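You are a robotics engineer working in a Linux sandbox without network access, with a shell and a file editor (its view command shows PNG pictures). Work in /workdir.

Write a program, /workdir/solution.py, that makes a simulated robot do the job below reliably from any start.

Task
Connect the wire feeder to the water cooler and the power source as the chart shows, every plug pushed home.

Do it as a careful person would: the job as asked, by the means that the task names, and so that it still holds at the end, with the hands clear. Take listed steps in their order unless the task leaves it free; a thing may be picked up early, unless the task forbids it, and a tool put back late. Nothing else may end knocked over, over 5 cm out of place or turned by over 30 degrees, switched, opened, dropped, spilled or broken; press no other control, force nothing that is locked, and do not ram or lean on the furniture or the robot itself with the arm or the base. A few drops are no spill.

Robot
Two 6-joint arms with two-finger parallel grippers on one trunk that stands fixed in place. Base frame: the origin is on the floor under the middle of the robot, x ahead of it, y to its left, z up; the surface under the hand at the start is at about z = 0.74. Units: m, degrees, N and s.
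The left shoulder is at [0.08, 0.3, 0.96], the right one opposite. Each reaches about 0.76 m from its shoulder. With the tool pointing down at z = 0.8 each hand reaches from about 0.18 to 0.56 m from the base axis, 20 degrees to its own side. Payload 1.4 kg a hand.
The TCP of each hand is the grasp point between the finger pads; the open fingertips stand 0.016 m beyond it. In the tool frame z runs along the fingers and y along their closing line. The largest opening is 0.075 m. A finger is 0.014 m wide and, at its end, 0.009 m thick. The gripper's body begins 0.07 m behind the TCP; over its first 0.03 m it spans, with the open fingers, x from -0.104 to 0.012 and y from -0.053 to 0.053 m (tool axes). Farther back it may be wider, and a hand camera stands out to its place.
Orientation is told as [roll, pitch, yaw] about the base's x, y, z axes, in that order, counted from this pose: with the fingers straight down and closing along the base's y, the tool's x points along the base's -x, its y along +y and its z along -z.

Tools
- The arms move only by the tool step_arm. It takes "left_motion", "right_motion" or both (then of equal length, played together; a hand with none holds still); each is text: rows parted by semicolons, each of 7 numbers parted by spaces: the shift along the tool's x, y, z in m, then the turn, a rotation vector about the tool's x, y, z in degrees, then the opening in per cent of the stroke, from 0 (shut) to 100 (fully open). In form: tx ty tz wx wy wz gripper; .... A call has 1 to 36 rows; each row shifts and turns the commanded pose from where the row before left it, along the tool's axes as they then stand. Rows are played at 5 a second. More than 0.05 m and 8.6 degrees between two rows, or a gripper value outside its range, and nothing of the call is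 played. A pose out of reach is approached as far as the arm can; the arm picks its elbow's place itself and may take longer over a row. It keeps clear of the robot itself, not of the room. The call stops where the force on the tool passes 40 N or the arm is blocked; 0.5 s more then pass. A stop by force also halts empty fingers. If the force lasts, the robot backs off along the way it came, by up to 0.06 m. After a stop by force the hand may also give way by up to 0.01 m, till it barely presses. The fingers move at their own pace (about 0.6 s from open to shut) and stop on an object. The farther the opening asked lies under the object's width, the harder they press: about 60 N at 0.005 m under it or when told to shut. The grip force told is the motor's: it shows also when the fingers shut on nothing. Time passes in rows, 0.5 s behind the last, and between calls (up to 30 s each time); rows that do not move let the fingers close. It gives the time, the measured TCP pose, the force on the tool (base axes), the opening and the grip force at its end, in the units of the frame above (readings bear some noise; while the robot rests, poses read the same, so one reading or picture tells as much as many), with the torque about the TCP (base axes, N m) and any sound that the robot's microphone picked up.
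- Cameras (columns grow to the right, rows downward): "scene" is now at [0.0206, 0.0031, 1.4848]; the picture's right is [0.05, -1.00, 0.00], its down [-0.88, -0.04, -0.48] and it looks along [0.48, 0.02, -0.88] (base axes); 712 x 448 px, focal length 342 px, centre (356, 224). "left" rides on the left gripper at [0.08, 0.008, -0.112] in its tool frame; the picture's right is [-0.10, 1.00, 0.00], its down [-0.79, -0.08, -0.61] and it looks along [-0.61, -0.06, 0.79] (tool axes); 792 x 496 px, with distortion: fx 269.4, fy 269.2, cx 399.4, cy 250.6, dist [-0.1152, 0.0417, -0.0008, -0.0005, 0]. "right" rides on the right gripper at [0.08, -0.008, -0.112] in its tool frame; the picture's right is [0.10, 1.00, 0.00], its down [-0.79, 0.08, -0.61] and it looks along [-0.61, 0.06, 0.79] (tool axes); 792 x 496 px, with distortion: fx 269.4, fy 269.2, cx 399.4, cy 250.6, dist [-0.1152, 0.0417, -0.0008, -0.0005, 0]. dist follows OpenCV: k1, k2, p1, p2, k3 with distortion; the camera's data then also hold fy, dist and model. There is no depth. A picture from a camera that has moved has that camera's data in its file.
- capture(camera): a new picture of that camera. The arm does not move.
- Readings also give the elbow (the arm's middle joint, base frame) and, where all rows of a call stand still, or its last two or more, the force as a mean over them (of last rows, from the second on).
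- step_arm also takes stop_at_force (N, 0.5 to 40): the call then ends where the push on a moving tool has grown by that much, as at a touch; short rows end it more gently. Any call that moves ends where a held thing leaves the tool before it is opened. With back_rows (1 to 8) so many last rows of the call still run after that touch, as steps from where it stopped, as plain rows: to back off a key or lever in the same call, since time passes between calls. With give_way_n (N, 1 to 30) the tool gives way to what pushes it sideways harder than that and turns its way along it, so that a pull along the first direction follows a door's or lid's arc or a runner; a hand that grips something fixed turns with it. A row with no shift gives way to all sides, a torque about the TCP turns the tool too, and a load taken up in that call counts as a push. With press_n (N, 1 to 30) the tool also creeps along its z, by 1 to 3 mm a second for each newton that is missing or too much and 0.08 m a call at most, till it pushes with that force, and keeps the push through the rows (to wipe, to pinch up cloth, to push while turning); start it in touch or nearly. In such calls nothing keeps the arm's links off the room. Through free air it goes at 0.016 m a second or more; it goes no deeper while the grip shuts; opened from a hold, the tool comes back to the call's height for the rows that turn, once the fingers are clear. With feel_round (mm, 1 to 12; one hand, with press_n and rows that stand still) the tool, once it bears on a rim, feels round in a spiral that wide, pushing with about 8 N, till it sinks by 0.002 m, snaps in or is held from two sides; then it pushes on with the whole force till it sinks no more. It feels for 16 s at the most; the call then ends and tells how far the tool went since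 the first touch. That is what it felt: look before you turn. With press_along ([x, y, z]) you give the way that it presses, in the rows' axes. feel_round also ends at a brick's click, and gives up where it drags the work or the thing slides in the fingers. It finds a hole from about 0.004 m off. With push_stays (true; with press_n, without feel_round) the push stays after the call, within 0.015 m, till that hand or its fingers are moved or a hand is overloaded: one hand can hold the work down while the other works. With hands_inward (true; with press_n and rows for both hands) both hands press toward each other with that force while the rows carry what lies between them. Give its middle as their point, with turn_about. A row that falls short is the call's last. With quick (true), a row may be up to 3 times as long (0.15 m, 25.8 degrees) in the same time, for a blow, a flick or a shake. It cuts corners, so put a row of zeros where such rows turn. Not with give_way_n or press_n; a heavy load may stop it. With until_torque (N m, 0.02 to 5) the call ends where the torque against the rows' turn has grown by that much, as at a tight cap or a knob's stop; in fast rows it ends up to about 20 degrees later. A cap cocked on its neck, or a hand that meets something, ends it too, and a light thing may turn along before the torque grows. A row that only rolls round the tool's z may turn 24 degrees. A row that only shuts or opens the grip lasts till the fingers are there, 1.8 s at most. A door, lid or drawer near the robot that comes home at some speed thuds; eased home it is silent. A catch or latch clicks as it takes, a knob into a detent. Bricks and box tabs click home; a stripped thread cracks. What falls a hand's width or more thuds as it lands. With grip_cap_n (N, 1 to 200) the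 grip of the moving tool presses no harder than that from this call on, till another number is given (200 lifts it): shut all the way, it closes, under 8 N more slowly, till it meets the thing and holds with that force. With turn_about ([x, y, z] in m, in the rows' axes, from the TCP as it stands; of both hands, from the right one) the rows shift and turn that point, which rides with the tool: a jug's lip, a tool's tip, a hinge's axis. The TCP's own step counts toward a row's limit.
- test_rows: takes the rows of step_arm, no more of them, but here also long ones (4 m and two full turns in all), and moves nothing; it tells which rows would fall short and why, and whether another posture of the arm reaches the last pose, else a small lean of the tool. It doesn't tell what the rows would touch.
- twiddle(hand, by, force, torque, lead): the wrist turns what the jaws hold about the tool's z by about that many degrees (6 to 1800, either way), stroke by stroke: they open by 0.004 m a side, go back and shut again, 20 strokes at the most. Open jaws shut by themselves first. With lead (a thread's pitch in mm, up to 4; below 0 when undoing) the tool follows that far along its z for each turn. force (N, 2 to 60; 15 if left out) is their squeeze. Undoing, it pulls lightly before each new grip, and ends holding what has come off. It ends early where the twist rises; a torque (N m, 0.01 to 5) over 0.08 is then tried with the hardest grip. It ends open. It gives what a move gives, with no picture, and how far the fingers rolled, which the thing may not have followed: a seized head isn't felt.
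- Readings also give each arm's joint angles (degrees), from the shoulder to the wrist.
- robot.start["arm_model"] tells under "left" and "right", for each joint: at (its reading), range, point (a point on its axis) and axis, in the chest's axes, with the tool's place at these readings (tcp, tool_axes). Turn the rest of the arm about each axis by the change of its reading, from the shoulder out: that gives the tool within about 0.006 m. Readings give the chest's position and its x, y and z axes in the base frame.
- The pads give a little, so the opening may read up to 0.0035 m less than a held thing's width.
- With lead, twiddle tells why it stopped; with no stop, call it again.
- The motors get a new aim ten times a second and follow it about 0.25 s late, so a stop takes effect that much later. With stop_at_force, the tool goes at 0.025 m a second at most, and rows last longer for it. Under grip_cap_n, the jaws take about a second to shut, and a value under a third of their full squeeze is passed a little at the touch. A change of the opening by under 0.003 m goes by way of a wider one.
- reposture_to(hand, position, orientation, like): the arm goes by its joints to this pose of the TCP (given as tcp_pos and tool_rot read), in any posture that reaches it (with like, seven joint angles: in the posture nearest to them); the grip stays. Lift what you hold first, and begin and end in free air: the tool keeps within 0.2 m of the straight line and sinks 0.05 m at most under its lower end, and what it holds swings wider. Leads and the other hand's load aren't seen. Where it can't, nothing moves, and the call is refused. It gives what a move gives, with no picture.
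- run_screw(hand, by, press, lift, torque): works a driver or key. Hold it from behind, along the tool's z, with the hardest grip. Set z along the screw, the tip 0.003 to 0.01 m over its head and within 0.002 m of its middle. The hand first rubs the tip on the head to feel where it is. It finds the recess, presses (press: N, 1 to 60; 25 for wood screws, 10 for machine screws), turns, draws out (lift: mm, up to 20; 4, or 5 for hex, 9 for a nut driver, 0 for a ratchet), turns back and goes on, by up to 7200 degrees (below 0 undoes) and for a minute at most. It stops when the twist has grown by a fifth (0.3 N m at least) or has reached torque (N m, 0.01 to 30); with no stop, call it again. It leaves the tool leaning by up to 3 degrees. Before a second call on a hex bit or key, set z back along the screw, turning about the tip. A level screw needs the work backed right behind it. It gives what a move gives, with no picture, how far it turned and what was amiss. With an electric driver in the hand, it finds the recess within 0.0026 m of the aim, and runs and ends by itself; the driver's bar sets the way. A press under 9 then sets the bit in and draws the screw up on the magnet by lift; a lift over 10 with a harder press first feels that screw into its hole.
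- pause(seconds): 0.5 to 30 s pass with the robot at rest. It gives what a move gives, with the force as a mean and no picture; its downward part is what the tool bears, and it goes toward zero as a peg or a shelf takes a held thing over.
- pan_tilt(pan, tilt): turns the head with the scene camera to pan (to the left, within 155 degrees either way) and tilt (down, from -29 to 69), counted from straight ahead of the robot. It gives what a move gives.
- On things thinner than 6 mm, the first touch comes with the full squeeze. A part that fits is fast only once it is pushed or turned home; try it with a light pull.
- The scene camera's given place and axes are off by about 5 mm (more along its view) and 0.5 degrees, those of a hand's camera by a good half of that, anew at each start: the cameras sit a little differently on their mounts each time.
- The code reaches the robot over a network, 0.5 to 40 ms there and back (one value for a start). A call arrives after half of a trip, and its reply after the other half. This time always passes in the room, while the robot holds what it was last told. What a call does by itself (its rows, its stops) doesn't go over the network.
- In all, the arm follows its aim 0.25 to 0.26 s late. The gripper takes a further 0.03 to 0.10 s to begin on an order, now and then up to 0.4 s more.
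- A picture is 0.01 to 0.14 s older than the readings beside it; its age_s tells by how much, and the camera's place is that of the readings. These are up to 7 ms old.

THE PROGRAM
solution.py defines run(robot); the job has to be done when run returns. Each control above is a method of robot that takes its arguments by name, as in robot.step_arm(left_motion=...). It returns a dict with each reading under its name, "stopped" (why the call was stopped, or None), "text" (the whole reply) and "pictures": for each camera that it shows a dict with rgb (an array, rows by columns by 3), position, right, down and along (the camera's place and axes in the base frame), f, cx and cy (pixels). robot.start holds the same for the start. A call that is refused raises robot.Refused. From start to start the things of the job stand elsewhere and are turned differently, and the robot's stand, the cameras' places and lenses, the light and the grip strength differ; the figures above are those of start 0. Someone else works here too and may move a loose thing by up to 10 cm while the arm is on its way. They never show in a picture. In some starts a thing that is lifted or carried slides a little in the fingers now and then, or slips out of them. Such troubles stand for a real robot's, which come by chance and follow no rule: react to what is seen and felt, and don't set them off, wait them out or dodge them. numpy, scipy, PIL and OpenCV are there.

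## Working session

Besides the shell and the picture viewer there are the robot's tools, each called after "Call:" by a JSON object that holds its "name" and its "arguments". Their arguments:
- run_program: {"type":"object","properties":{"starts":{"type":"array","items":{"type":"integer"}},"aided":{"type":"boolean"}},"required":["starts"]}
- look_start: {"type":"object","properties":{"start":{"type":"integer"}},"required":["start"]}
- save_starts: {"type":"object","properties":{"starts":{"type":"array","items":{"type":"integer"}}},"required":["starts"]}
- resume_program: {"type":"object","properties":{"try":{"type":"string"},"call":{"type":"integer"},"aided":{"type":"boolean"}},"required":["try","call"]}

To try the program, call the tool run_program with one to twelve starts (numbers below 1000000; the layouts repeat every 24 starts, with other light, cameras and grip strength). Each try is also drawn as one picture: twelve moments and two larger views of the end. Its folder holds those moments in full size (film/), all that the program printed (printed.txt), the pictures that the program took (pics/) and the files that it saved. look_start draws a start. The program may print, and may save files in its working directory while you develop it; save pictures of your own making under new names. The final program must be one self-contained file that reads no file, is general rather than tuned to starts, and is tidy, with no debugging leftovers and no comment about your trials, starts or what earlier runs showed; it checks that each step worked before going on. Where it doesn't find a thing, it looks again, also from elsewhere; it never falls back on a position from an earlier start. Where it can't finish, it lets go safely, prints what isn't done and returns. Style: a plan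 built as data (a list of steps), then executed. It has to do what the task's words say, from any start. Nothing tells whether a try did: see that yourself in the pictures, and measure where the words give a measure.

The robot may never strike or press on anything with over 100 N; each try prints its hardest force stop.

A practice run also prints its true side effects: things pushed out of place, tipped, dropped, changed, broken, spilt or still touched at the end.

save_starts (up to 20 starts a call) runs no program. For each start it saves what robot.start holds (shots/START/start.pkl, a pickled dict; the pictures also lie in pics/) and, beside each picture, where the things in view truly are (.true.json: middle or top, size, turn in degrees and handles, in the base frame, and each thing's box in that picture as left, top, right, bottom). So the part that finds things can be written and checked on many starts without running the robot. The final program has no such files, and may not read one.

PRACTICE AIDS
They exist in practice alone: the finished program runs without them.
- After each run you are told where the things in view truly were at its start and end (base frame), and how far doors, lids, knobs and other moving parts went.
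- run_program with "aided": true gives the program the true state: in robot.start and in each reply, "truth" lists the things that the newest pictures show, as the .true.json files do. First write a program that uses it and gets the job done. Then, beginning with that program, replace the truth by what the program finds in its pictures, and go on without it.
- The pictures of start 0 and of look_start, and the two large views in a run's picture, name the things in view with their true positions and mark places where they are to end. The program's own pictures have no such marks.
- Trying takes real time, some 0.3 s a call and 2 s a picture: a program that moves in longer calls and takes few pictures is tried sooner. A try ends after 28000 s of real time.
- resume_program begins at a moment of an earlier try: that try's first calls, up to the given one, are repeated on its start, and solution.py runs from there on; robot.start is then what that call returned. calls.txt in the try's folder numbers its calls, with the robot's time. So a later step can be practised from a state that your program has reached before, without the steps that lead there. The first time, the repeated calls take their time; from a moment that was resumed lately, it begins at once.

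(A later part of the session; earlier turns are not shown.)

View /workdir/dev/grid2.png

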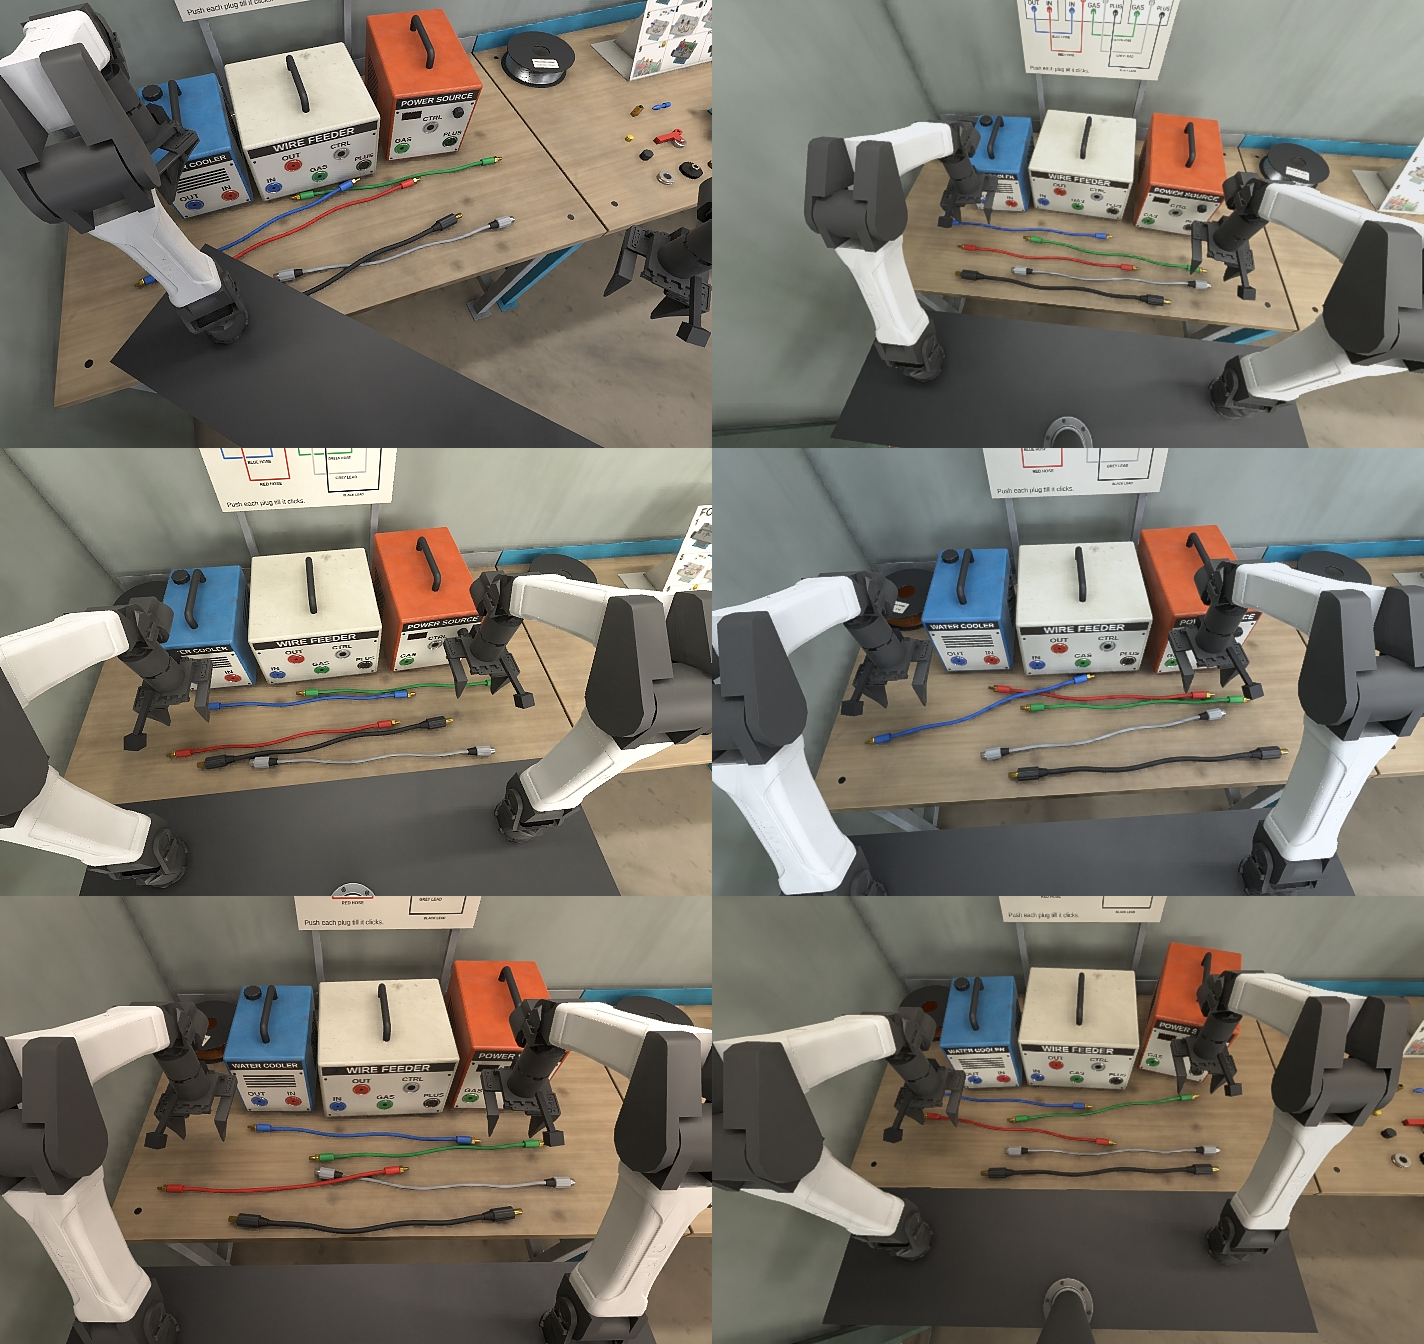

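View /workdir/dev/grid3.png

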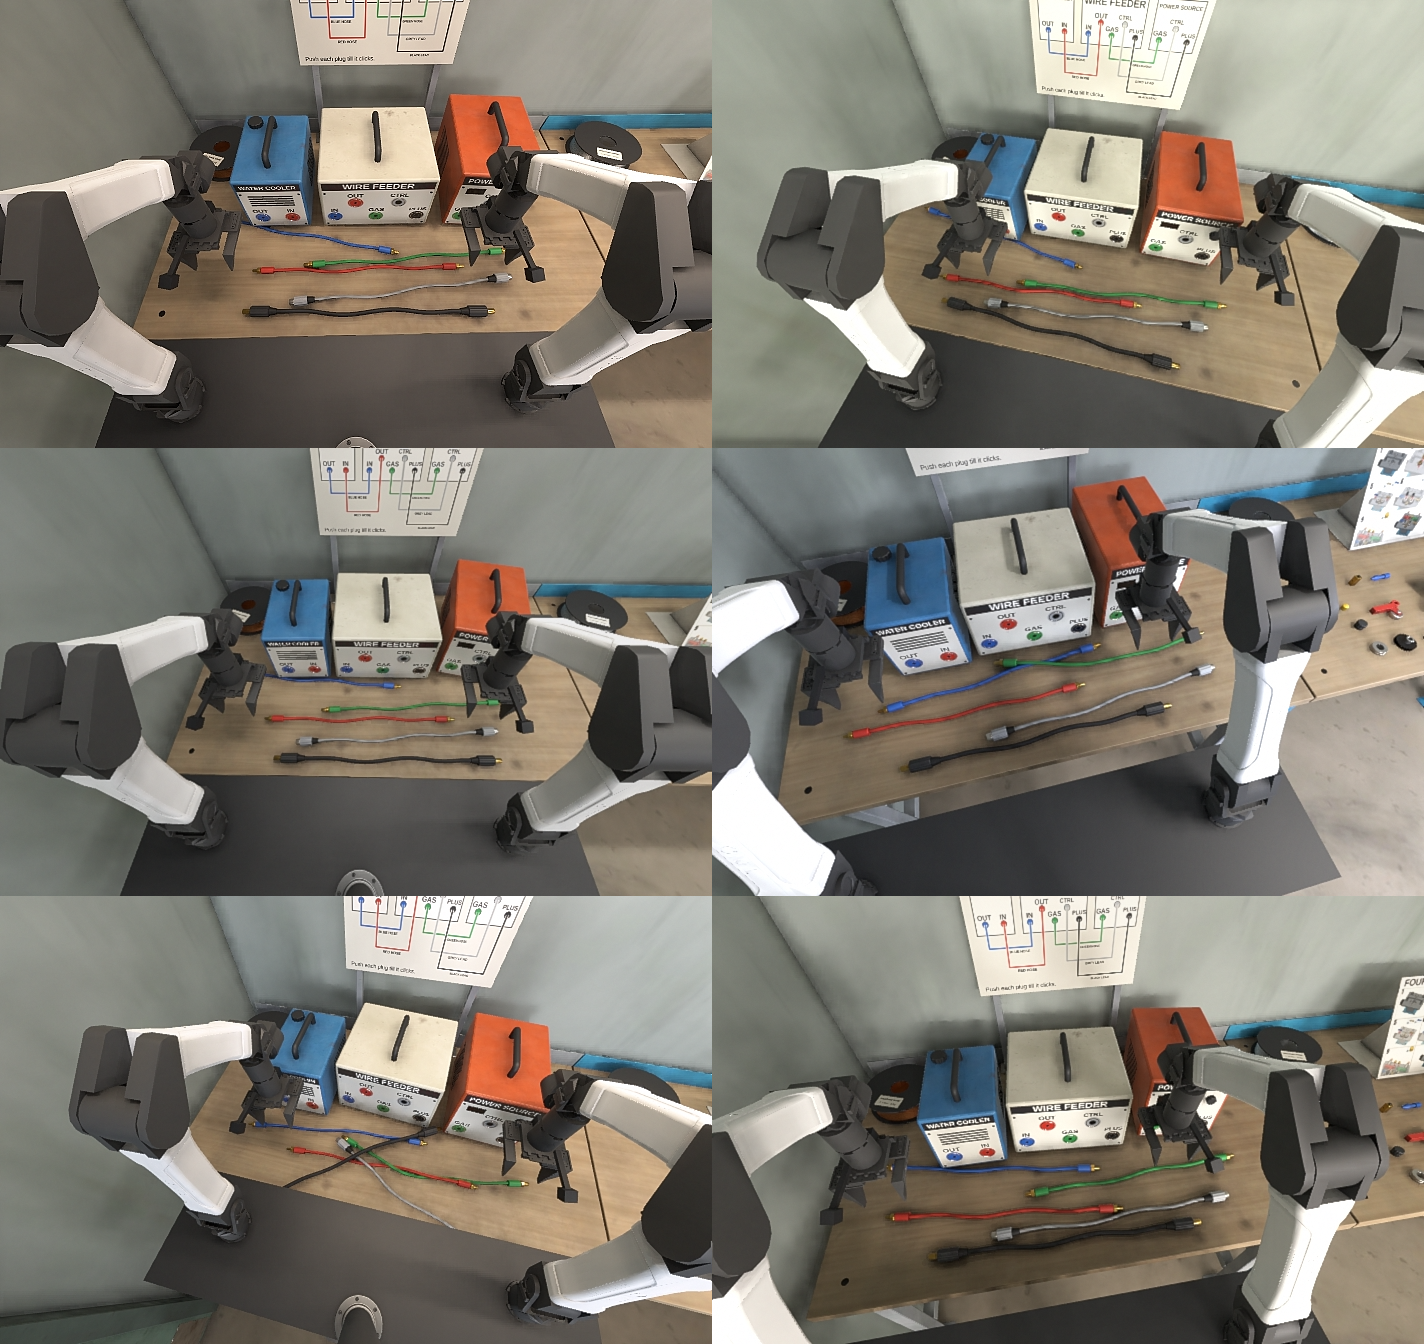

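```bash
cd /workdir && cat > solution.py <<'EOF'
import numpy as np, pickle, time, os, sys
from scipy.spatial.transform import Rotation as Rot
R0=np.diag([-1.,1,-1])
def rpy(r): return Rot.from_euler('xyz',r,degrees=True).as_matrix()@R0
LOG=[]
def pose(r,h): return np.array(r[h+'_tcp_pos']),rpy(r[h+'_tool_rot'])
def rows(p0,R0_,p1,R1,g,step=0.03,ang=7):
    rv=Rot.from_matrix(R0_.T@R1).as_rotvec()
    n=int(max(1,np.ceil(np.linalg.norm(p1-p0)/step),np.ceil(np.degrees(np.linalg.norm(rv))/ang)))
    out=[];R=R0_
    for i in range(n):
        d=R.T@(p1-p0)/n
        out.append([*d,*np.degrees(rv/n),g]); R=R@Rot.from_rotvec(rv/n).as_matrix()
    return out
def txt(rs): return ';'.join(' '.join(f'{v:.5f}' for v in r) for r in rs)
def run(robot):
    print(os.getcwd(), sys.version, [m for m in dir(robot) if not m.startswith('_')])
    r=robot.start
    def log(x,tag):
        LOG.append((tag,x)); print('---',tag, list(x['pictures'].keys()) if 'pictures' in x else None); print(x['text']); return x
    log(robot.pan_tilt(pan=0,tilt=25),'pt')
    log(robot.capture(camera='scene'),'cap')
    log(robot.pan_tilt(pan=0,tilt=55),'pt')
    def mv(h,p,R,g=100,tag=''):
        nonlocal r
        p0,Ra=pose(r,h)
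        t=time.time()
        r=log(robot.step_arm(**{h+'_motion':txt(rows(p0,Ra,np.array(p),R,g))}),tag+str(p))
        print('real',time.time()-t)
    mv('left',[0.36,0.25,0.86],rpy([0,-30,0]))
    log(robot.capture(camera='left'),'cap')
    mv('left',[0.44,0.25,0.82],rpy([0,-45,0]))
    log(robot.capture(camera='left'),'cap')
    mv('left',[0.44,0.05,0.82],rpy([0,-45,0]))
    log(robot.capture(camera='left'),'cap')
    log(robot.capture(camera='scene'),'cap')
    mv('right',[0.42,-0.25,0.83],rpy([0,-45,0]))
    log(robot.capture(camera='right'),'cap')
    mv('right',[0.30,-0.30,0.85],rpy([0,-10,-45]))
    mv('right',[0.301,-0.30,0.79],rpy([0,-30,-90]))
    log(robot.capture(camera='right'),'cap')
    log(robot.capture(camera='scene'),'cap')
    print(robot.test_rows(left_motion='0 0 0.3 0 0 0 100'))
    pickle.dump(LOG,open('log.pkl','wb'))
EOF
```

```text
(no output)
```

Call:
{"name": "run_program", "arguments": {"starts": [1], "aided": true}}

```text
start 1: the program ran to its end; ended at 14 s after 17 calls; force stops 0; side effects: none; picture: runs/004_start1/film.png
truly, at the start (base frame, m): blue hose middle [0.431, 0.104, 0.746]; blue plug middle [0.42, 0.352, 0.749], turned -179.0 degrees; blue plug middle [0.441, -0.144, 0.749], turned 178.0 degrees; red hose middle [0.346, 0.027, 0.746]; red plug middle [0.358, 0.274, 0.749], turned 175.0 degrees; red plug middle [0.334, -0.221, 0.749], turned 176.0 degrees; green hose middle [0.359, -0.133, 0.746]; green plug middle [0.366, 0.115, 0.749], turned 8.0 degrees; green plug middle [0.351, -0.382, 0.749], turned 178.0 degrees; grey lead middle [0.301, -0.054, 0.746]; grey plug middle [0.305, 0.197, 0.752], turned 180.0 degrees; grey plug middle [0.301, -0.305, 0.752], turned 0.0 degrees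; black lead middle [0.235, 0.0, 0.748]; black plug middle [0.241, 0.26, 0.753], turned -2.0 degrees; black plug middle [0.229, -0.261, 0.753], turned 179.0 degrees; water cooler middle [0.61, 0.25, 0.861], turned -90.0 degrees
truly, at the end (base frame, m): blue hose middle [0.431, 0.104, 0.746]; blue plug middle [0.42, 0.352, 0.749], turned -179.0 degrees; blue plug middle [0.441, -0.144, 0.749], turned 178.0 degrees; red hose middle [0.346, 0.027, 0.746]; red plug middle [0.358, 0.274, 0.749], turned 175.0 degrees; red plug middle [0.334, -0.221, 0.749], turned 176.0 degrees; green hose middle [0.359, -0.133, 0.746]; green plug middle [0.366, 0.115, 0.749], turned 8.0 degrees; green plug middle [0.351, -0.382, 0.749], turned 178.0 degrees; grey lead middle [0.301, -0.054, 0.746]; grey plug middle [0.305, 0.197, 0.752], turned 180.0 degrees; grey plug middle [0.301, -0.305, 0.752], turned 0.0 degrees; black lead middle [0.235, 0.0, 0.748]; black plug middle [0.241, 0.26, 0.753], turned -2.0 degrees; black plug middle [0.229, -0.261, 0.753], turned 179.0 degrees; wire feeder middle [0.641, -0.011, 0.861], turned -89.0 degrees
'blue hose', 'centre': [0.431, 0.104, 0.746], 'corners': [[0.44, -0.118, 0.749], [0.44, -0.118, 0.749], [0.421, 0.326, 0.749], [0.421, 0.326, 0.749]], 'top_z': 0.749}, {'name': 'blue plug', 'centre': [0.42, 0.352, 0.749], 'size': [0.018, 0.018, 0.056], 'yaw': -179.0, 'tilt': 90, 'foot_top_z': [0.74, 0.758]}, {'name': 'blue plug', 'centre': [0.441, -0.144, 0.749], 'size': [0.018, 0.018, 0.056], 'yaw': 178.0, 'tilt': 90, 'foot_top_z': [0.74, 0.758]}, {'name': 'red hose', 'centre': [0.346, 0.027, 0.746], 'corners': [[0.335, -0.195, 0.749], [0.356, 0.248, 0.749], [0.356, 0.248, 0.749], [0.335, -0.195, 0.749]], 'top_z': 0.749}, {'name': 'red plug',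 'centre': [0.358, 0.274, 0.749], 'size': [0.018, 0.018, 0.056], 'yaw': 175.0, 'tilt': 90, 'foot_top_z': [0.74, 0.758]}, {'name': 'red plug', 'centre': [0.334, -0.221, 0.749], 'size': [0.018, 0.018, 0.056], 'yaw': 176.0, 'tilt': 90, 'foot_top_z': [0.74, 0.758]}, {'name': 'green hose', 'centre': [0.359, -0.133, 0.746], 'corners': [[0.352, -0.355, 0.749], [0.352, -0.355, 0.749], [0.365, 0.089, 0.749], [0.365, 0.089, 0.749]], 'top_z': 0.749}, {'name': 'green plug', 'centre': [0.366, 0.115, 0.749], 'size': [0.018, 0.018, 0.057], 'yaw': 8.0, 'tilt': 90, 'foot_top_z': [0.74, 0.758]}, {'name': 'green plug', 'centre': [0.351, -0.382, 0.749], 'size': [0.018, 0.018, 0.057], 'yaw': 178.0, 'tilt': 90, 'foot_top_z': [0.74, 0.758]}, {'name': 'grey lead', 'centre': [0.301, -0.054, 0.746], 'corners': [[0.301, -0.276, 0.752], [0.301, -0.276, 0.752], [0.305, 0.168, 0.752], [0.305, 0.168, 0.752]], 'top_z': 0.752}, {'name': 'grey plug', 'centre': [0.305, 0.197, 0.752], 'size': [0.024, 0.024, 0.062], 'yaw': 180.0, 'tilt': 90, 'foot_top_z': [0.738, 0.766]}, {'name': 'grey plug', 'centre': [0.301, -0.305, 0.752], 'size': [0.024, 0.024, 0.062], 'yaw': 0.0, 'tilt': 90, 'foot_top_z': [0.738, 0.766]}, {'name': 'black lead', 'centre': [0.235, 0.0, 0.748], 'corners': [[0.23, -0.222, 0.753], [0.23, -0.222, 0.753], [0.24, 0.222, 0.753], [0.24, 0.222, 0.753]], 'top_z': 0.753}, {'name': 'black plug', 'centre': [0.241, 0.26, 0.753], 'size': [0.026, 0.026, 0.082], 'yaw': -2.0, 'tilt': 90, 'foot_top_z': [0.74, 0.766]}, {'name': 'black plug', 'centre': [0.229, -0.261, 0.753], 'size': [0.026, 0.026, 0.082], 'yaw': 179.0, 'tilt': 90, 'foot_top_z': [0.74, 0.766]}, {'name': 'wire feeder', 'centre': [0.641, -0.011, 0.861], 'size': [0.29, 0.27, 0.243], 'yaw': -89.0, 'tilt': 0, 'foot_top_z': [0.74, 0.983], 'handles':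 [[0.641, -0.011, 0.972]]}], 'pictures': {}}
```

```bash
cd /workdir/runs/004_start1 && ls . pics film && cat calls.txt && grep -v "^'blue\|truth" printed.txt | cut -c1-400 | head -230
```

```text
.:
calls.txt
film
film.png
log.pkl
pics
printed.txt
solution.py

film:
00_0s.png
01_2s.png
02_2s.png
03_8s.png
04_8s.png
05_8s.png
06_8s.png
07_14s.png
08_14s.png
09_14s.png
10_14s.png
11_14s.png

pics:
000_left.json
000_left.png
000_right.json
000_right.png
000_scene.json
000_scene.png
002_scene.json
002_scene.png
005_left.json
005_left.png
007_left.json
007_left.png
010_left.json
010_left.png
011_scene.json
011_scene.png
013_right.json
013_right.png
017_right.json
017_right.png
018_scene.json
018_scene.png
1 1.5 s pan_tilt
2 1.5 s capture
3 2.9 s pan_tilt
4 4.6 s step_arm
5 4.6 s capture
6 5.8 s step_arm
7 5.8 s capture
8 7.7 s step_arm
9 7.7 s capture
10 7.7 s capture
11 9.7 s step_arm
12 9.7 s capture
13 12.0 s step_arm
14 13.9 s step_arm
15 13.9 s capture
16 13.9 s capture
17 14.0 s test_rows
/workdir/runs/004_start1 3.13.15 (main, Aug  5 2026, 12:25:43) [GCC 15.3.0] ['Refused', 'start']
--- pt []
time_s: 1.5
left_tcp_pos: [0.3058, 0.3005, 0.8864]
left_tool_rot: [0.2, 0.5, -0.1]
left_contact_force: [0.6, -0.6, 0.0]
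left_ft_torque: [0.01, 0.04, -0.02]
left_opening: 0.0751
left_grasp_force: 0.1
left_joint angles: [0.0, 8.3, 0.0, 117.6, 54.6, 90.2, 0.0]
left_elbow: [0.1163, 0.3017, 1.2194]
right_tcp_pos: [0.3061, -0.3011, 0.8839]
right_tool_rot: [-0.3, 0.6, 0.0]
right_contact_force: [0.1, -0.1, 0.7]
right_ft_torque: [-0.03, 0.02, -0.04]
right_opening: 0.075
right_grasp_force: 0.2
right_joint angles: [0.0, 8.6, 0.0, 117.8, 54.2, 90.3, -0.1]
right_elbow: [0.1177, -0.2974, 1.2209]
chest position: [0.0, 0.0001, 0.96]
chest axes: [[1.0, 0.0, 0.0], [0.0, 1.0, 0.0], [0.0, 0.0, 1.0]]
head pan, tilt: [0.0, 25.1]
--- cap ['scene']
taken
--- pt []
time_s: 2.9
left_tcp_pos: [0.3058, 0.3005, 0.8863]
left_tool_rot: [0.2, 0.5, -0.1]
left_contact_force: [-0.5, -0.8, 0.2]
left_ft_torque: [0.06, 0.01, -0.04]
left_opening: 0.0751
left_grasp_force: 0.0
left_joint angles: [0.0, 8.3, 0.0, 117.6, 54.6, 90.2, 0.0]
left_elbow: [0.1163, 0.3017, 1.2194]
right_tcp_pos: [0.3061, -0.3011, 0.8839]
right_tool_rot: [-0.3, 0.6, 0.1]
right_contact_force: [0.0, 0.2, 0.1]
right_ft_torque: [-0.03, 0.03, 0.02]
right_opening: 0.075
right_grasp_force: 0.1
right_joint angles: [0.0, 8.6, 0.0, 117.8, 54.2, 90.3, -0.1]
right_elbow: [0.1177, -0.2974, 1.2209]
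chest position: [0.0, 0.0001, 0.96]
chest axes: [[1.0, 0.0, 0.0], [0.0, 1.0, 0.0], [0.0, 0.0, 1.0]]
head pan, tilt: [0.0, 55.0]
--- [0.36, 0.25, 0.86] []
time_s: 4.6
left_tcp_pos: [0.3611, 0.2494, 0.859]
left_tool_rot: [-0.2, -29.8, -0.2]
left_contact_force: [3.3, 0.1, -0.4]
left_ft_torque: [0.01, 0.07, 0.05]
left_opening: 0.0751
left_grasp_force: 0.0
left_joint angles: [11.0, -1.8, 0.0, 137.7, 14.7, 95.2, 9.4]
left_elbow: [0.0734, 0.2967, 1.2235]
right_tcp_pos: [0.3061, -0.3011, 0.8839]
right_tool_rot: [-0.3, 0.6, 0.0]
right_contact_force: [0.0, -0.7, 0.5]
right_ft_torque: [0.01, -0.03, 0.03]
right_opening: 0.075
right_grasp_force: 0.0
right_joint angles: [0.0, 8.6, 0.0, 117.8, 54.2, 90.3, -0.1]
right_elbow: [0.1177, -0.2974, 1.2209]
left joints allow a turn about the tool's z of: [130.0, -110.0]
chest position: [0.0, 0.0001, 0.96]
chest axes: [[1.0, 0.0, 0.0], [0.0, 1.0, 0.0], [0.0, 0.0, 1.0]]
head pan, tilt: [0.0, 55.0]
real 0.9394011497497559
--- cap ['left']
taken
--- [0.44, 0.25, 0.82] []
time_s: 5.8
left_tcp_pos: [0.4387, 0.2496, 0.8213]
left_tool_rot: [0.1, -44.9, 0.3]
left_contact_force: [-2.3, 0.3, 1.1]
left_ft_torque: [-0.01, 0.08, 0.0]
left_opening: 0.0751
left_grasp_force: 0.1
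left_joint angles: [10.0, 13.9, 0.0, 140.0, -18.3, 97.3, 7.3]
left_elbow: [0.1429, 0.2862, 1.2144]
right_tcp_pos: [0.3061, -0.3011, 0.8839]
right_tool_rot: [-0.3, 0.6, 0.1]
right_contact_force: [-0.2, -0.5, 0.6]
right_ft_torque: [0.0, 0.0, -0.01]
right_opening: 0.075
right_grasp_force: 0.0
right_joint angles: [0.0, 8.6, 0.0, 117.8, 54.2, 90.3, -0.1]
right_elbow: [0.1177, -0.2974, 1.2209]
left joints allow a turn about the tool's z of: [130.0, -110.0]
chest position: [0.0, 0.0001, 0.96]
chest axes: [[1.0, 0.0, 0.0], [0.0, 1.0, 0.0], [0.0, 0.0, 1.0]]
head pan, tilt: [0.0, 55.0]
real 0.6767587661743164
--- cap ['left']
taken
--- [0.44, 0.05, 0.82] []
time_s: 7.7
left_tcp_pos: [0.44, 0.0516, 0.8202]
left_tool_rot: [-0.1, -45.2, 0.1]
left_contact_force: [-2.6, 1.8, 0.0]
left_ft_torque: [-0.05, -0.03, -0.01]
left_opening: 0.0751
left_grasp_force: 0.0
left_joint angles: [40.3, 28.8, 0.0, 115.6, -2.0, 117.2, 30.8]
left_elbow: [0.1711, 0.203, 1.1901]
right_tcp_pos: [0.3061, -0.3011, 0.8839]
right_tool_rot: [-0.3, 0.6, 0.1]
right_contact_force: [0.2, -0.9, -1.4]
right_ft_torque: [-0.02, -0.01, -0.01]
right_opening: 0.075
right_grasp_force: 0.0
right_joint angles: [0.0, 8.6, 0.0, 117.8, 54.2, 90.3, -0.1]
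right_elbow: [0.1177, -0.2974, 1.2209]
left joints allow a turn about the tool's z of: [150.0, -80.0]
chest position: [0.0, 0.0001, 0.96]
chest axes: [[1.0, 0.0, 0.0], [0.0, 1.0, 0.0], [0.0, 0.0, 1.0]]
head pan, tilt: [0.0, 55.0]
real 1.1818757057189941
--- cap ['left']
taken
--- cap ['scene']
taken
--- [0.42, -0.25, 0.83] []
time_s: 9.7
left_tcp_pos: [0.44, 0.0513, 0.8203]
left_tool_rot: [-0.2, -45.3, 0.0]
left_contact_force: [-0.6, 0.7, 0.7]
left_ft_torque: [-0.01, 0.02, -0.01]
left_opening: 0.0751
left_grasp_force: 0.0
left_joint angles: [40.3, 28.8, 0.0, 115.5, -2.0, 117.2, 30.8]
left_elbow: [0.1711, 0.203, 1.1901]
right_tcp_pos: [0.419, -0.249, 0.8308]
right_tool_rot: [0.6, -44.8, -0.2]
right_contact_force: [-1.7, -1.2, 0.1]
right_ft_torque: [0.02, 0.08, 0.04]
right_opening: 0.075
right_grasp_force: 0.1
right_joint angles: [10.3, 8.3, 0.0, 143.8, -16.4, 96.7, 7.4]
right_elbow: [0.1183, -0.2927, 1.2187]
right joints allow a turn about the tool's z of: [110.0, -130.0]
chest position: [0.0, 0.0001, 0.96]
chest axes: [[1.0, 0.0, 0.0], [0.0, 1.0, 0.0], [0.0, 0.0, 1.0]]
head pan, tilt: [0.0, 55.0]
real 1.3480820655822754
--- cap ['right']
taken
--- [0.3, -0.3, 0.85] []
time_s: 12.0
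left_tcp_pos: [0.4401, 0.0513, 0.8203]
left_tool_rot: [-0.2, -45.3, 0.0]
left_contact_force: [-1.7, 0.3, 0.5]
left_ft_torque: [-0.03, -0.01, -0.02]
left_opening: 0.0751
left_grasp_force: 0.0
left_joint angles: [40.3, 28.8, 0.0, 115.5, -2.0, 117.2, 30.8]
left_elbow: [0.1711, 0.203, 1.1901]
right_tcp_pos: [0.2997, -0.3006, 0.8487]
right_tool_rot: [-0.2, -10.5, -45.2]
right_contact_force: [-1.4, 0.0, -0.9]
right_ft_torque: [-0.02, -0.05, 0.02]
right_opening: 0.075
right_grasp_force: 0.0
right_joint angles: [-2.1, 0.8, 0.0, 134.2, 37.5, 97.3, 42.6]
right_elbow: [0.0842, -0.3036, 1.2233]
right joints allow a turn about the tool's z of: [70.0, -170.0]
chest position: [0.0, 0.0001, 0.96]
chest axes: [[1.0, 0.0, 0.0], [0.0, 1.0, 0.0], [0.0, 0.0, 1.0]]
head pan, tilt: [0.0, 55.0]
real 1.222703456878662
--- [0.301, -0.3, 0.79] []
time_s: 13.9
left_tcp_pos: [0.4401, 0.0513, 0.8203]
left_tool_rot: [-0.2, -45.3, 0.0]
left_contact_force: [-0.1, 0.4, -0.2]
left_ft_torque: [0.0, 0.0, -0.01]
left_opening: 0.0751
left_grasp_force: 0.1
left_joint angles: [40.3, 28.8, 0.0, 115.5, -2.0, 117.2, 30.8]
left_elbow: [0.1711, 0.203, 1.1901]
right_tcp_pos: [0.3018, -0.2993, 0.7907]
right_tool_rot: [0.1, -29.7, -90.0]
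right_contact_force: [-0.7, -0.5, 1.9]
right_ft_torque: [0.01, 0.08, 0.0]
right_opening: 0.075
right_grasp_force: 0.1
right_joint angles: [10.5, 13.7, 0.0, 137.6, 34.5, 119.1, 101.9]
right_elbow: [0.1404, -0.2873, 1.2178]
right joints allow a turn about the tool's z of: [10.0, -230.0]
chest position: [0.0, 0.0001, 0.96]
chest axes: [[1.0, 0.0, 0.0], [0.0, 1.0, 0.0], [0.0, 0.0, 1.0]]
head pan, tilt: [0.0, 55.0]
real 1.0424227714538574
--- cap ['right']
taken
--- cap ['scene']
taken
```

View /workdir/runs/004_start1/film.png

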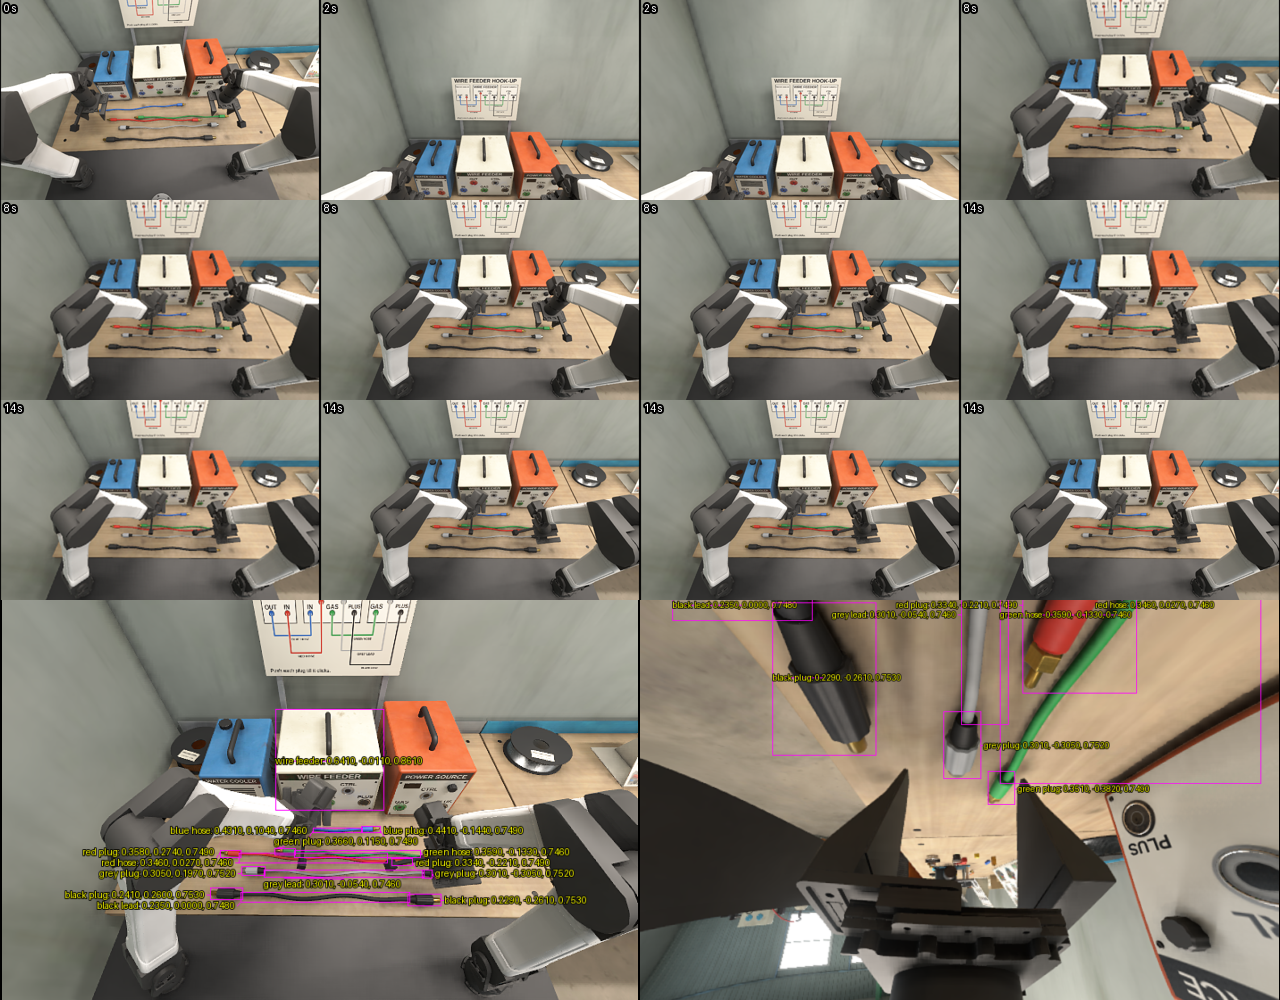

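```bash
cd /workdir && python3 -c "
from PIL import Image
p='runs/004_start1/pics/'
a=Image.open(p+'002_scene.png').crop((280,165,460,280)).resize((1260,805),Image.BICUBIC); a.save('dev/chart.png')
g=Image.new('RGB',(1584,992))
for i,n in enumerate(['005_left','007_left','010_left','013_right']):
    g.paste(Image.open(p+n+'.png').rotate(180),(792*(i%2),496*(i//2)))
g.save('dev/g.png')
"; tail -5 runs/004_start1/printed.txt | cut -c1-500
```

```text
--- cap ['right']
taken
--- cap ['scene']
taken
{'stopped': None, 'text': 'every row is in reach', 'every row is in reach': '', 'truth': [{'name': 'blue hose', 'centre': [0.431, 0.104, 0.746], 'corners': [[0.44, -0.118, 0.749], [0.44, -0.118, 0.749], [0.421, 0.326, 0.749], [0.421, 0.326, 0.749]], 'top_z': 0.749}, {'name': 'blue plug', 'centre': [0.42, 0.352, 0.749], 'size': [0.018, 0.018, 0.056], 'yaw': -179.0, 'tilt': 90, 'foot_top_z': [0.74, 0.758]}, {'name': 'blue plug', 'centre': [0.441, -0.144, 0.749], 'size': [0.018, 0.018, 0.056], 'yaw
```

View /workdir/dev/chart.png

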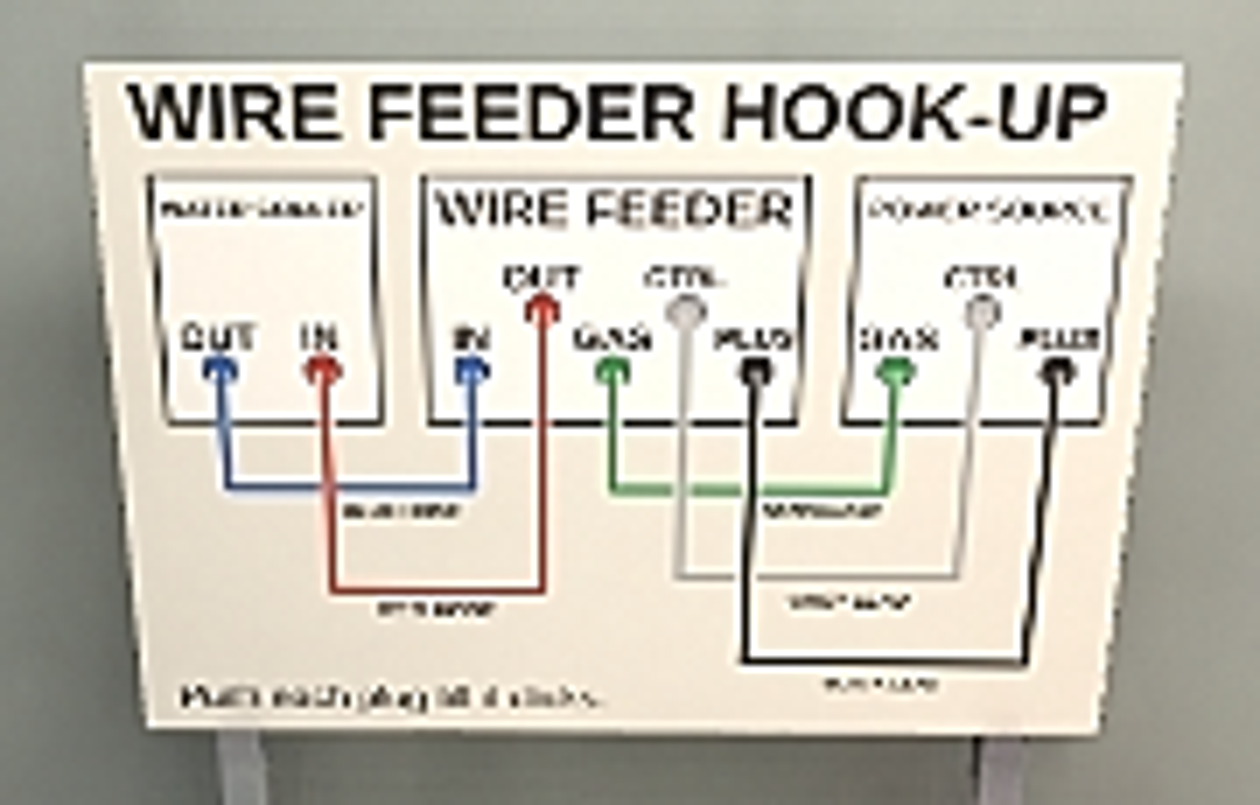

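View /workdir/dev/g.png

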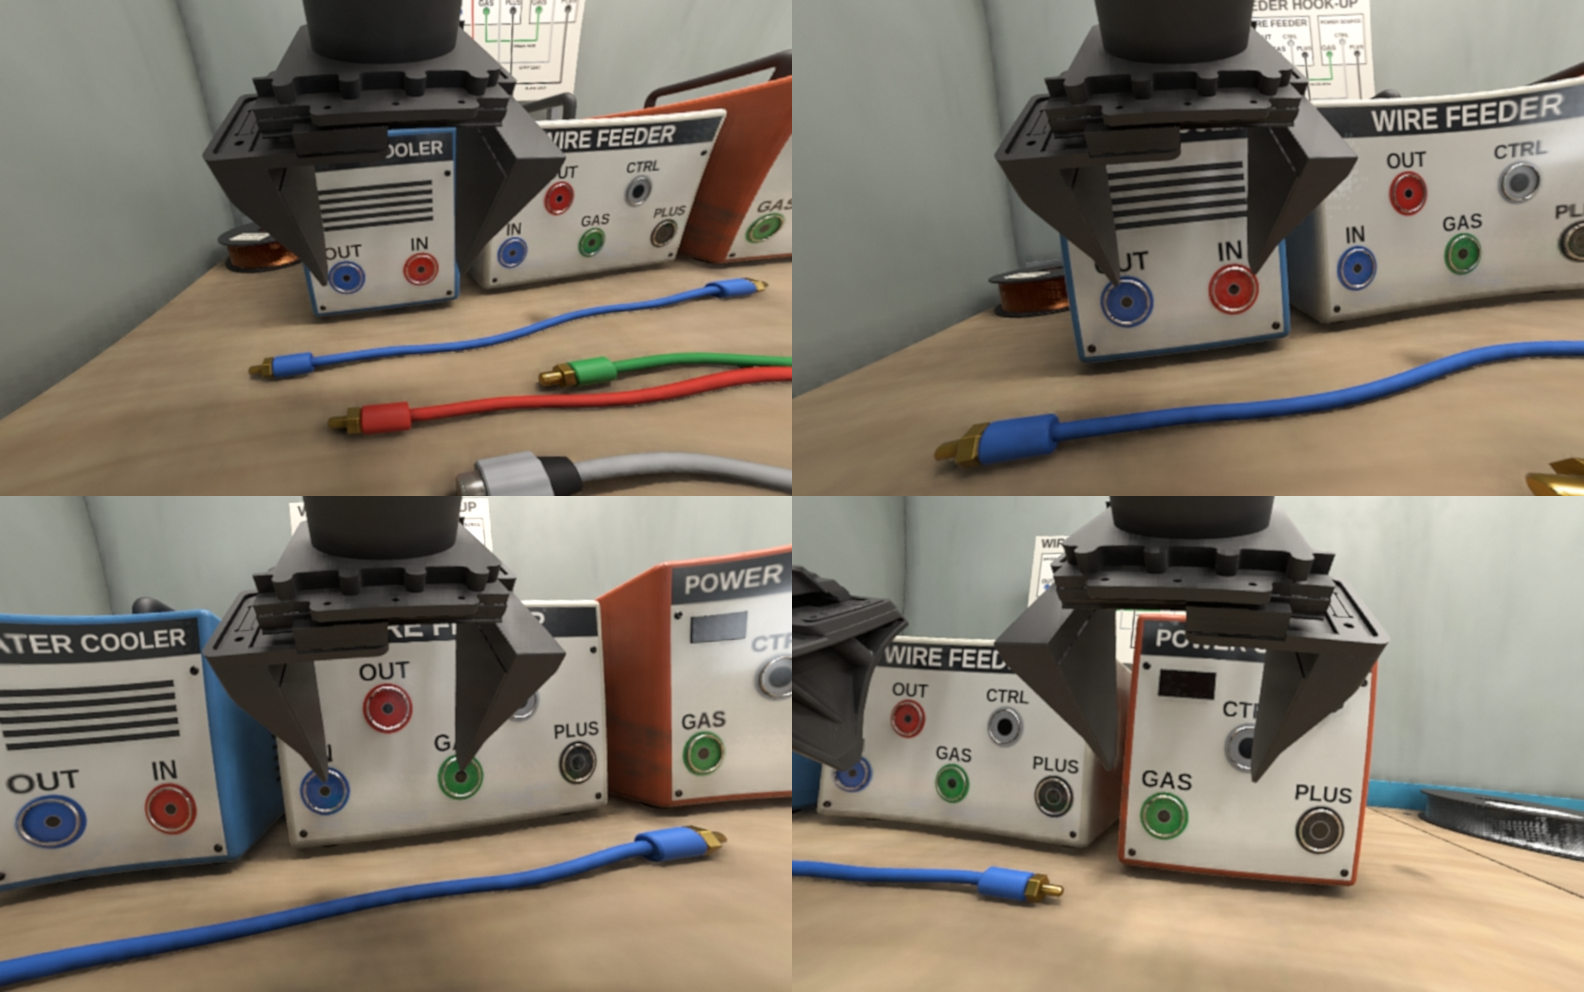

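```bash
cd /workdir && cat > dev/cam.py <<'EOF'
import numpy as np, cv2, json
from PIL import Image
def load(path):
    d=json.load(open(path+'.json')); d['rgb']=np.array(Image.open(path+'.png').convert('RGB')); return d
def KD(c):
    return np.array([[c['f'],0,c['cx']],[0,c.get('fy',c['f']),c['cy']],[0,0,1.]]), np.array(c.get('dist',[0,0,0,0,0]),float)
def Rc(c):
    M=np.array([c['right'],c['down'],c['along']],float).T
    u,_,v=np.linalg.svd(M); return u@v
def proj(c,P,R=None,t=None):
    R=Rc(c) if R is None else R; t=np.array(c['position']) if t is None else t
    Q=(np.asarray(P,float)-t)@R
    x=Q[...,0]/Q[...,2]; y=Q[...,1]/Q[...,2]
    K,D=KD(c); r2=x*x+y*y; k=1+D[0]*r2+D[1]*r2*r2
    xd=x*k+2*D[2]*x*y+D[3]*(r2+2*x*x); yd=y*k+D[2]*(r2+2*y*y)+2*D[3]*x*y
    return np.stack([K[0,0]*xd+K[0,2],K[1,1]*yd+K[1,2]],-1)
def ray(c,uv,R=None):
    K,D=KD(c); uv=np.asarray(uv,float).reshape(-1,1,2)
    n=cv2.undistortPointsIter(uv,K,D,None,None,(3,50,1e-8)).reshape(-1,2)
    return np.c_[n,np.ones(len(n))]@(Rc(c) if R is None else R).T
def plane(c,o,u,v,w,h,res,R=None,t=None):
    a,b=np.meshgrid(np.arange(0,w,res),np.arange(0,h,res))
    P=np.array(o)+a[...,None]*np.array(u)+b[...,None]*np.array(v)
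    m=proj(c,P,R,t).astype(np.float32)
    return cv2.remap(c['rgb'],m[...,0],m[...,1],cv2.INTER_CUBIC)
EOF
cd dev && python3 -c "
from cam import *
p='../runs/004_start1/pics/'
ims=[]
for n in ['002_scene','018_scene','005_left','010_left','013_right']:
    c=load(p+n)
    ims.append(plane(c,[0.506,0.36,0.98],[0,-1,0],[0,0,-1],0.76,0.26,0.001))
ims.append(ims[0]*0)
Image.fromarray(np.vstack([np.hstack(ims[0:2]),np.hstack(ims[2:4]),np.hstack(ims[4:6])])).save('g.png')
"
```

```text
(no output)
```

View /workdir/dev/g.png

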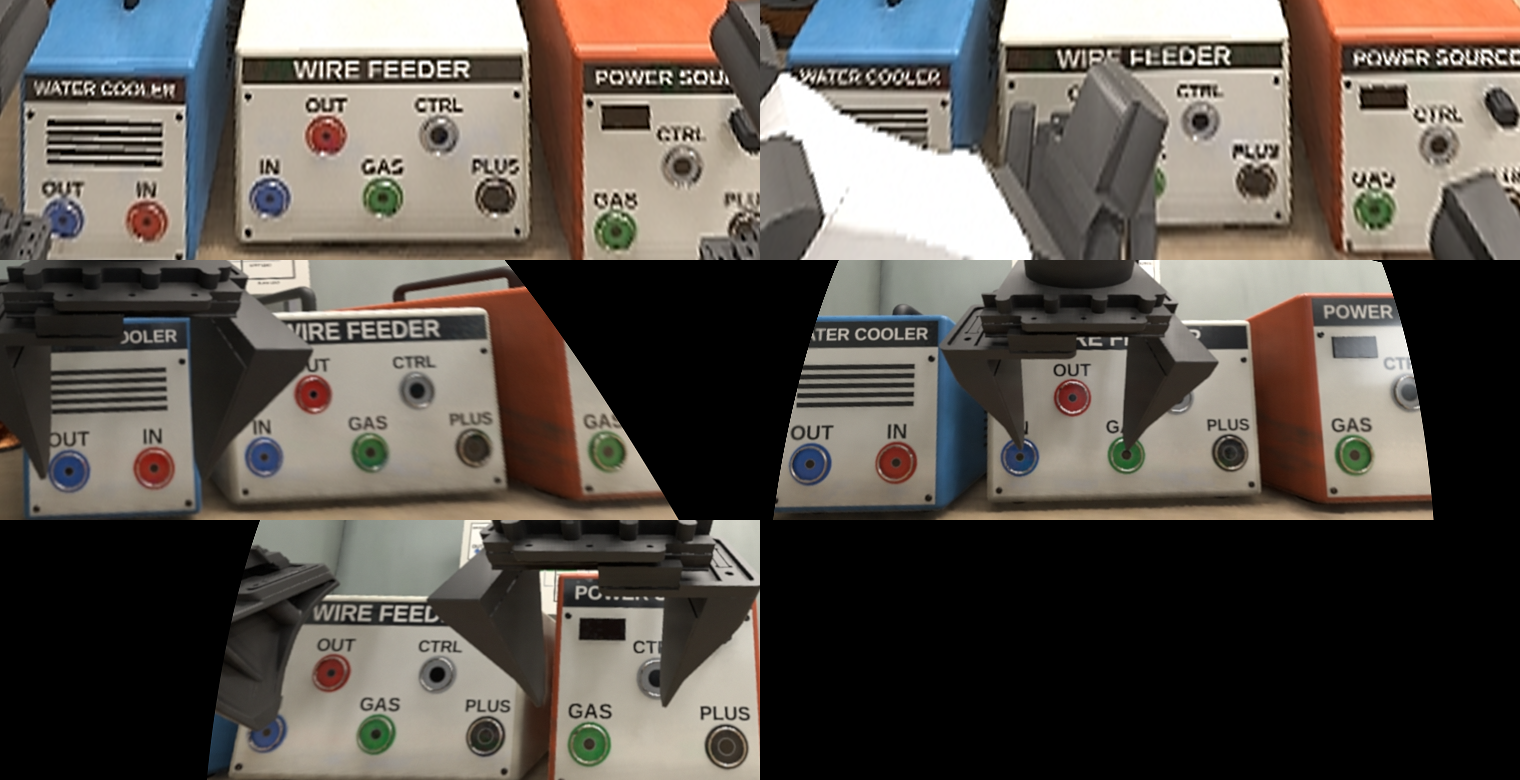

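```bash
cd /workdir && cat > dev/xl.py <<'EOF'
"""experiment helpers"""
import numpy as np, pickle, time, os, sys
from scipy.spatial.transform import Rotation as Rot
R0=np.diag([-1.,1,-1])
def rpy(r): return Rot.from_euler('xyz',r,degrees=True).as_matrix()@R0
def torpy(R): return Rot.from_matrix(R@R0).as_euler('xyz',degrees=True)
def txt(rs): return ';'.join(' '.join(f'{v:.5f}' for v in r) for r in rs)
def rows(p0,Ra,p1,R1,g,step=0.03,ang=7):
    rv=Rot.from_matrix(Ra.T@R1).as_rotvec()
    n=int(max(1,np.ceil(np.linalg.norm(p1-p0)/step),np.ceil(np.degrees(np.linalg.norm(rv))/ang)))
    out=[];R=Ra
    for i in range(n):
        d=R.T@(p1-p0)/n
        out.append([*d,*np.degrees(rv/n),g]); R=R@Rot.from_rotvec(rv/n).as_matrix()
    return out
class X:
    def __init__(s,robot):
        s.robot=robot; s.r=robot.start; s.LOG=[]; s.n=0
        s.cmd={h:s.pose(h) for h in('left','right')}
        s.g={h:min(100,s.r[h+'_opening']/0.075*100) if s.r[h+'_grasp_force']<5 else 0 for h in('left','right')}
    def pose(s,h): return np.array(s.r[h+'_tcp_pos']),rpy(s.r[h+'_tool_rot'])
    def show(s,h,tag=''):
        r=s.r
        print(f"[{s.n}] {tag} t={r['time_s']} {h} p={r[h+'_tcp_pos']} rot={r[h+'_tool_rot']} err={np.round((s.pose(h)[0]-s.cmd[h][0])*1000,1)} F={r[h+'_contact_force']} T={r[h+'_ft_torque']} open={r[h+'_opening']} gf={r[h+'_grasp_force']} q={r[h+'_joint angles']} stop={r['stopped']}")
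        for l in r['text'].split('\n'):
            if not l.startswith(('left_','right_','time_s','chest','head','truth','left joints','right joints')): print('     |',l[:300])
    def call(s,name,**kw):
        r=getattr(s.robot,name)(**kw); s.n+=1
        s.LOG.append((s.n,name,kw,{k:v for k,v in r.items() if k!='pictures'}))
        if 'left_tcp_pos' in r: s.r=r
        return r
    def mv(s,h,p,R=None,g=None,step=0.03,ang=7,hold=0,tag='',**kw):
        p0,Ra=s.cmd[h]; R=Ra if R is None else R; p=p0 if p is None else np.array(p,float)
        if g is not None: s.g[h]=g
        rs=rows(p0,Ra,p,R,s.g[h],step,ang)+[[0]*6+[s.g[h]]]*hold
        for i in range(0,len(rs),36):
            s.call('step_arm',**{h+'_motion':txt(rs[i:i+36])},**kw)
            if s.r['stopped']: break
        s.cmd[h]=(p,R); s.show(h,tag)
        if s.r['stopped'] or 'press_n' in kw: s.cmd[h]=s.pose(h)
    def cap(s,*cams):
        for c in cams:
            r=s.call('capture',camera=c); print(f'[{s.n}] capture',c)
        return r
    def truth(s,r,name):
        for t in r.get('truth',[]):
            if name in t['name'] and 'size' in t: print('   T',t['name'],t['centre'],t['yaw'],t['tilt'])
    def done(s): pickle.dump(s.LOG,open('log.pkl','wb'))
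EOF
cat > solution.py <<'EOF'
import sys; sys.path.insert(0,'/workdir/dev')
from xl import *
def run(robot):
    x=X(robot)
    # close views of the panels
    x.mv('left',[0.40,0.25,0.86],rpy([0,-45,0])); x.cap('left')
    x.mv('left',[0.46,0.25,0.80],rpy([0,-50,0])); x.cap('left')
    x.mv('left',[0.42,0.10,0.86],rpy([0,-35,0])); x.cap('left')
    x.mv('left',[0.46,0.05,0.82],rpy([0,-50,0])); x.cap('left')
    x.mv('left',[0.44,0.0,0.90],rpy([0,-60,0])); x.cap('left')
    x.mv('left',[0.36,0.30,0.87],rpy([0,-30,0]))
    x.mv('right',[0.42,-0.06,0.83],rpy([0,-50,0])); x.cap('right')
    x.mv('right',[0.44,-0.08,0.90],rpy([0,-60,0])); x.cap('right')
    x.mv('right',[0.42,-0.28,0.90],rpy([0,-65,0])); x.cap('right')
    x.mv('right',[0.42,-0.24,0.82],rpy([0,-50,0])); x.cap('right')
    x.mv('right',[0.42,-0.33,0.82],rpy([0,-50,0])); x.cap('right')
    x.mv('right',[0.33,-0.28,0.84],rpy([0,-40,0])); x.cap('right')
    # above the blue plug
    x.mv('left',[0.40,0.33,0.84],rpy([0,-20,50]),g=50)
    x.mv('left',[0.42,0.345,0.80],rpy([0,-45,91]),g=50); x.cap('left','scene')
    x.mv('left',[0.42,0.345,0.775]); x.cap('left')
    x.mv('left',None,hold=2)
    x.mv('left',None,hold=2)
    x.mv('left',[0.42,0.345,0.745],step=0.003,stop_at_force=6); x.cap('left')
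    x.done()
EOF
```

```text
(no output)
```

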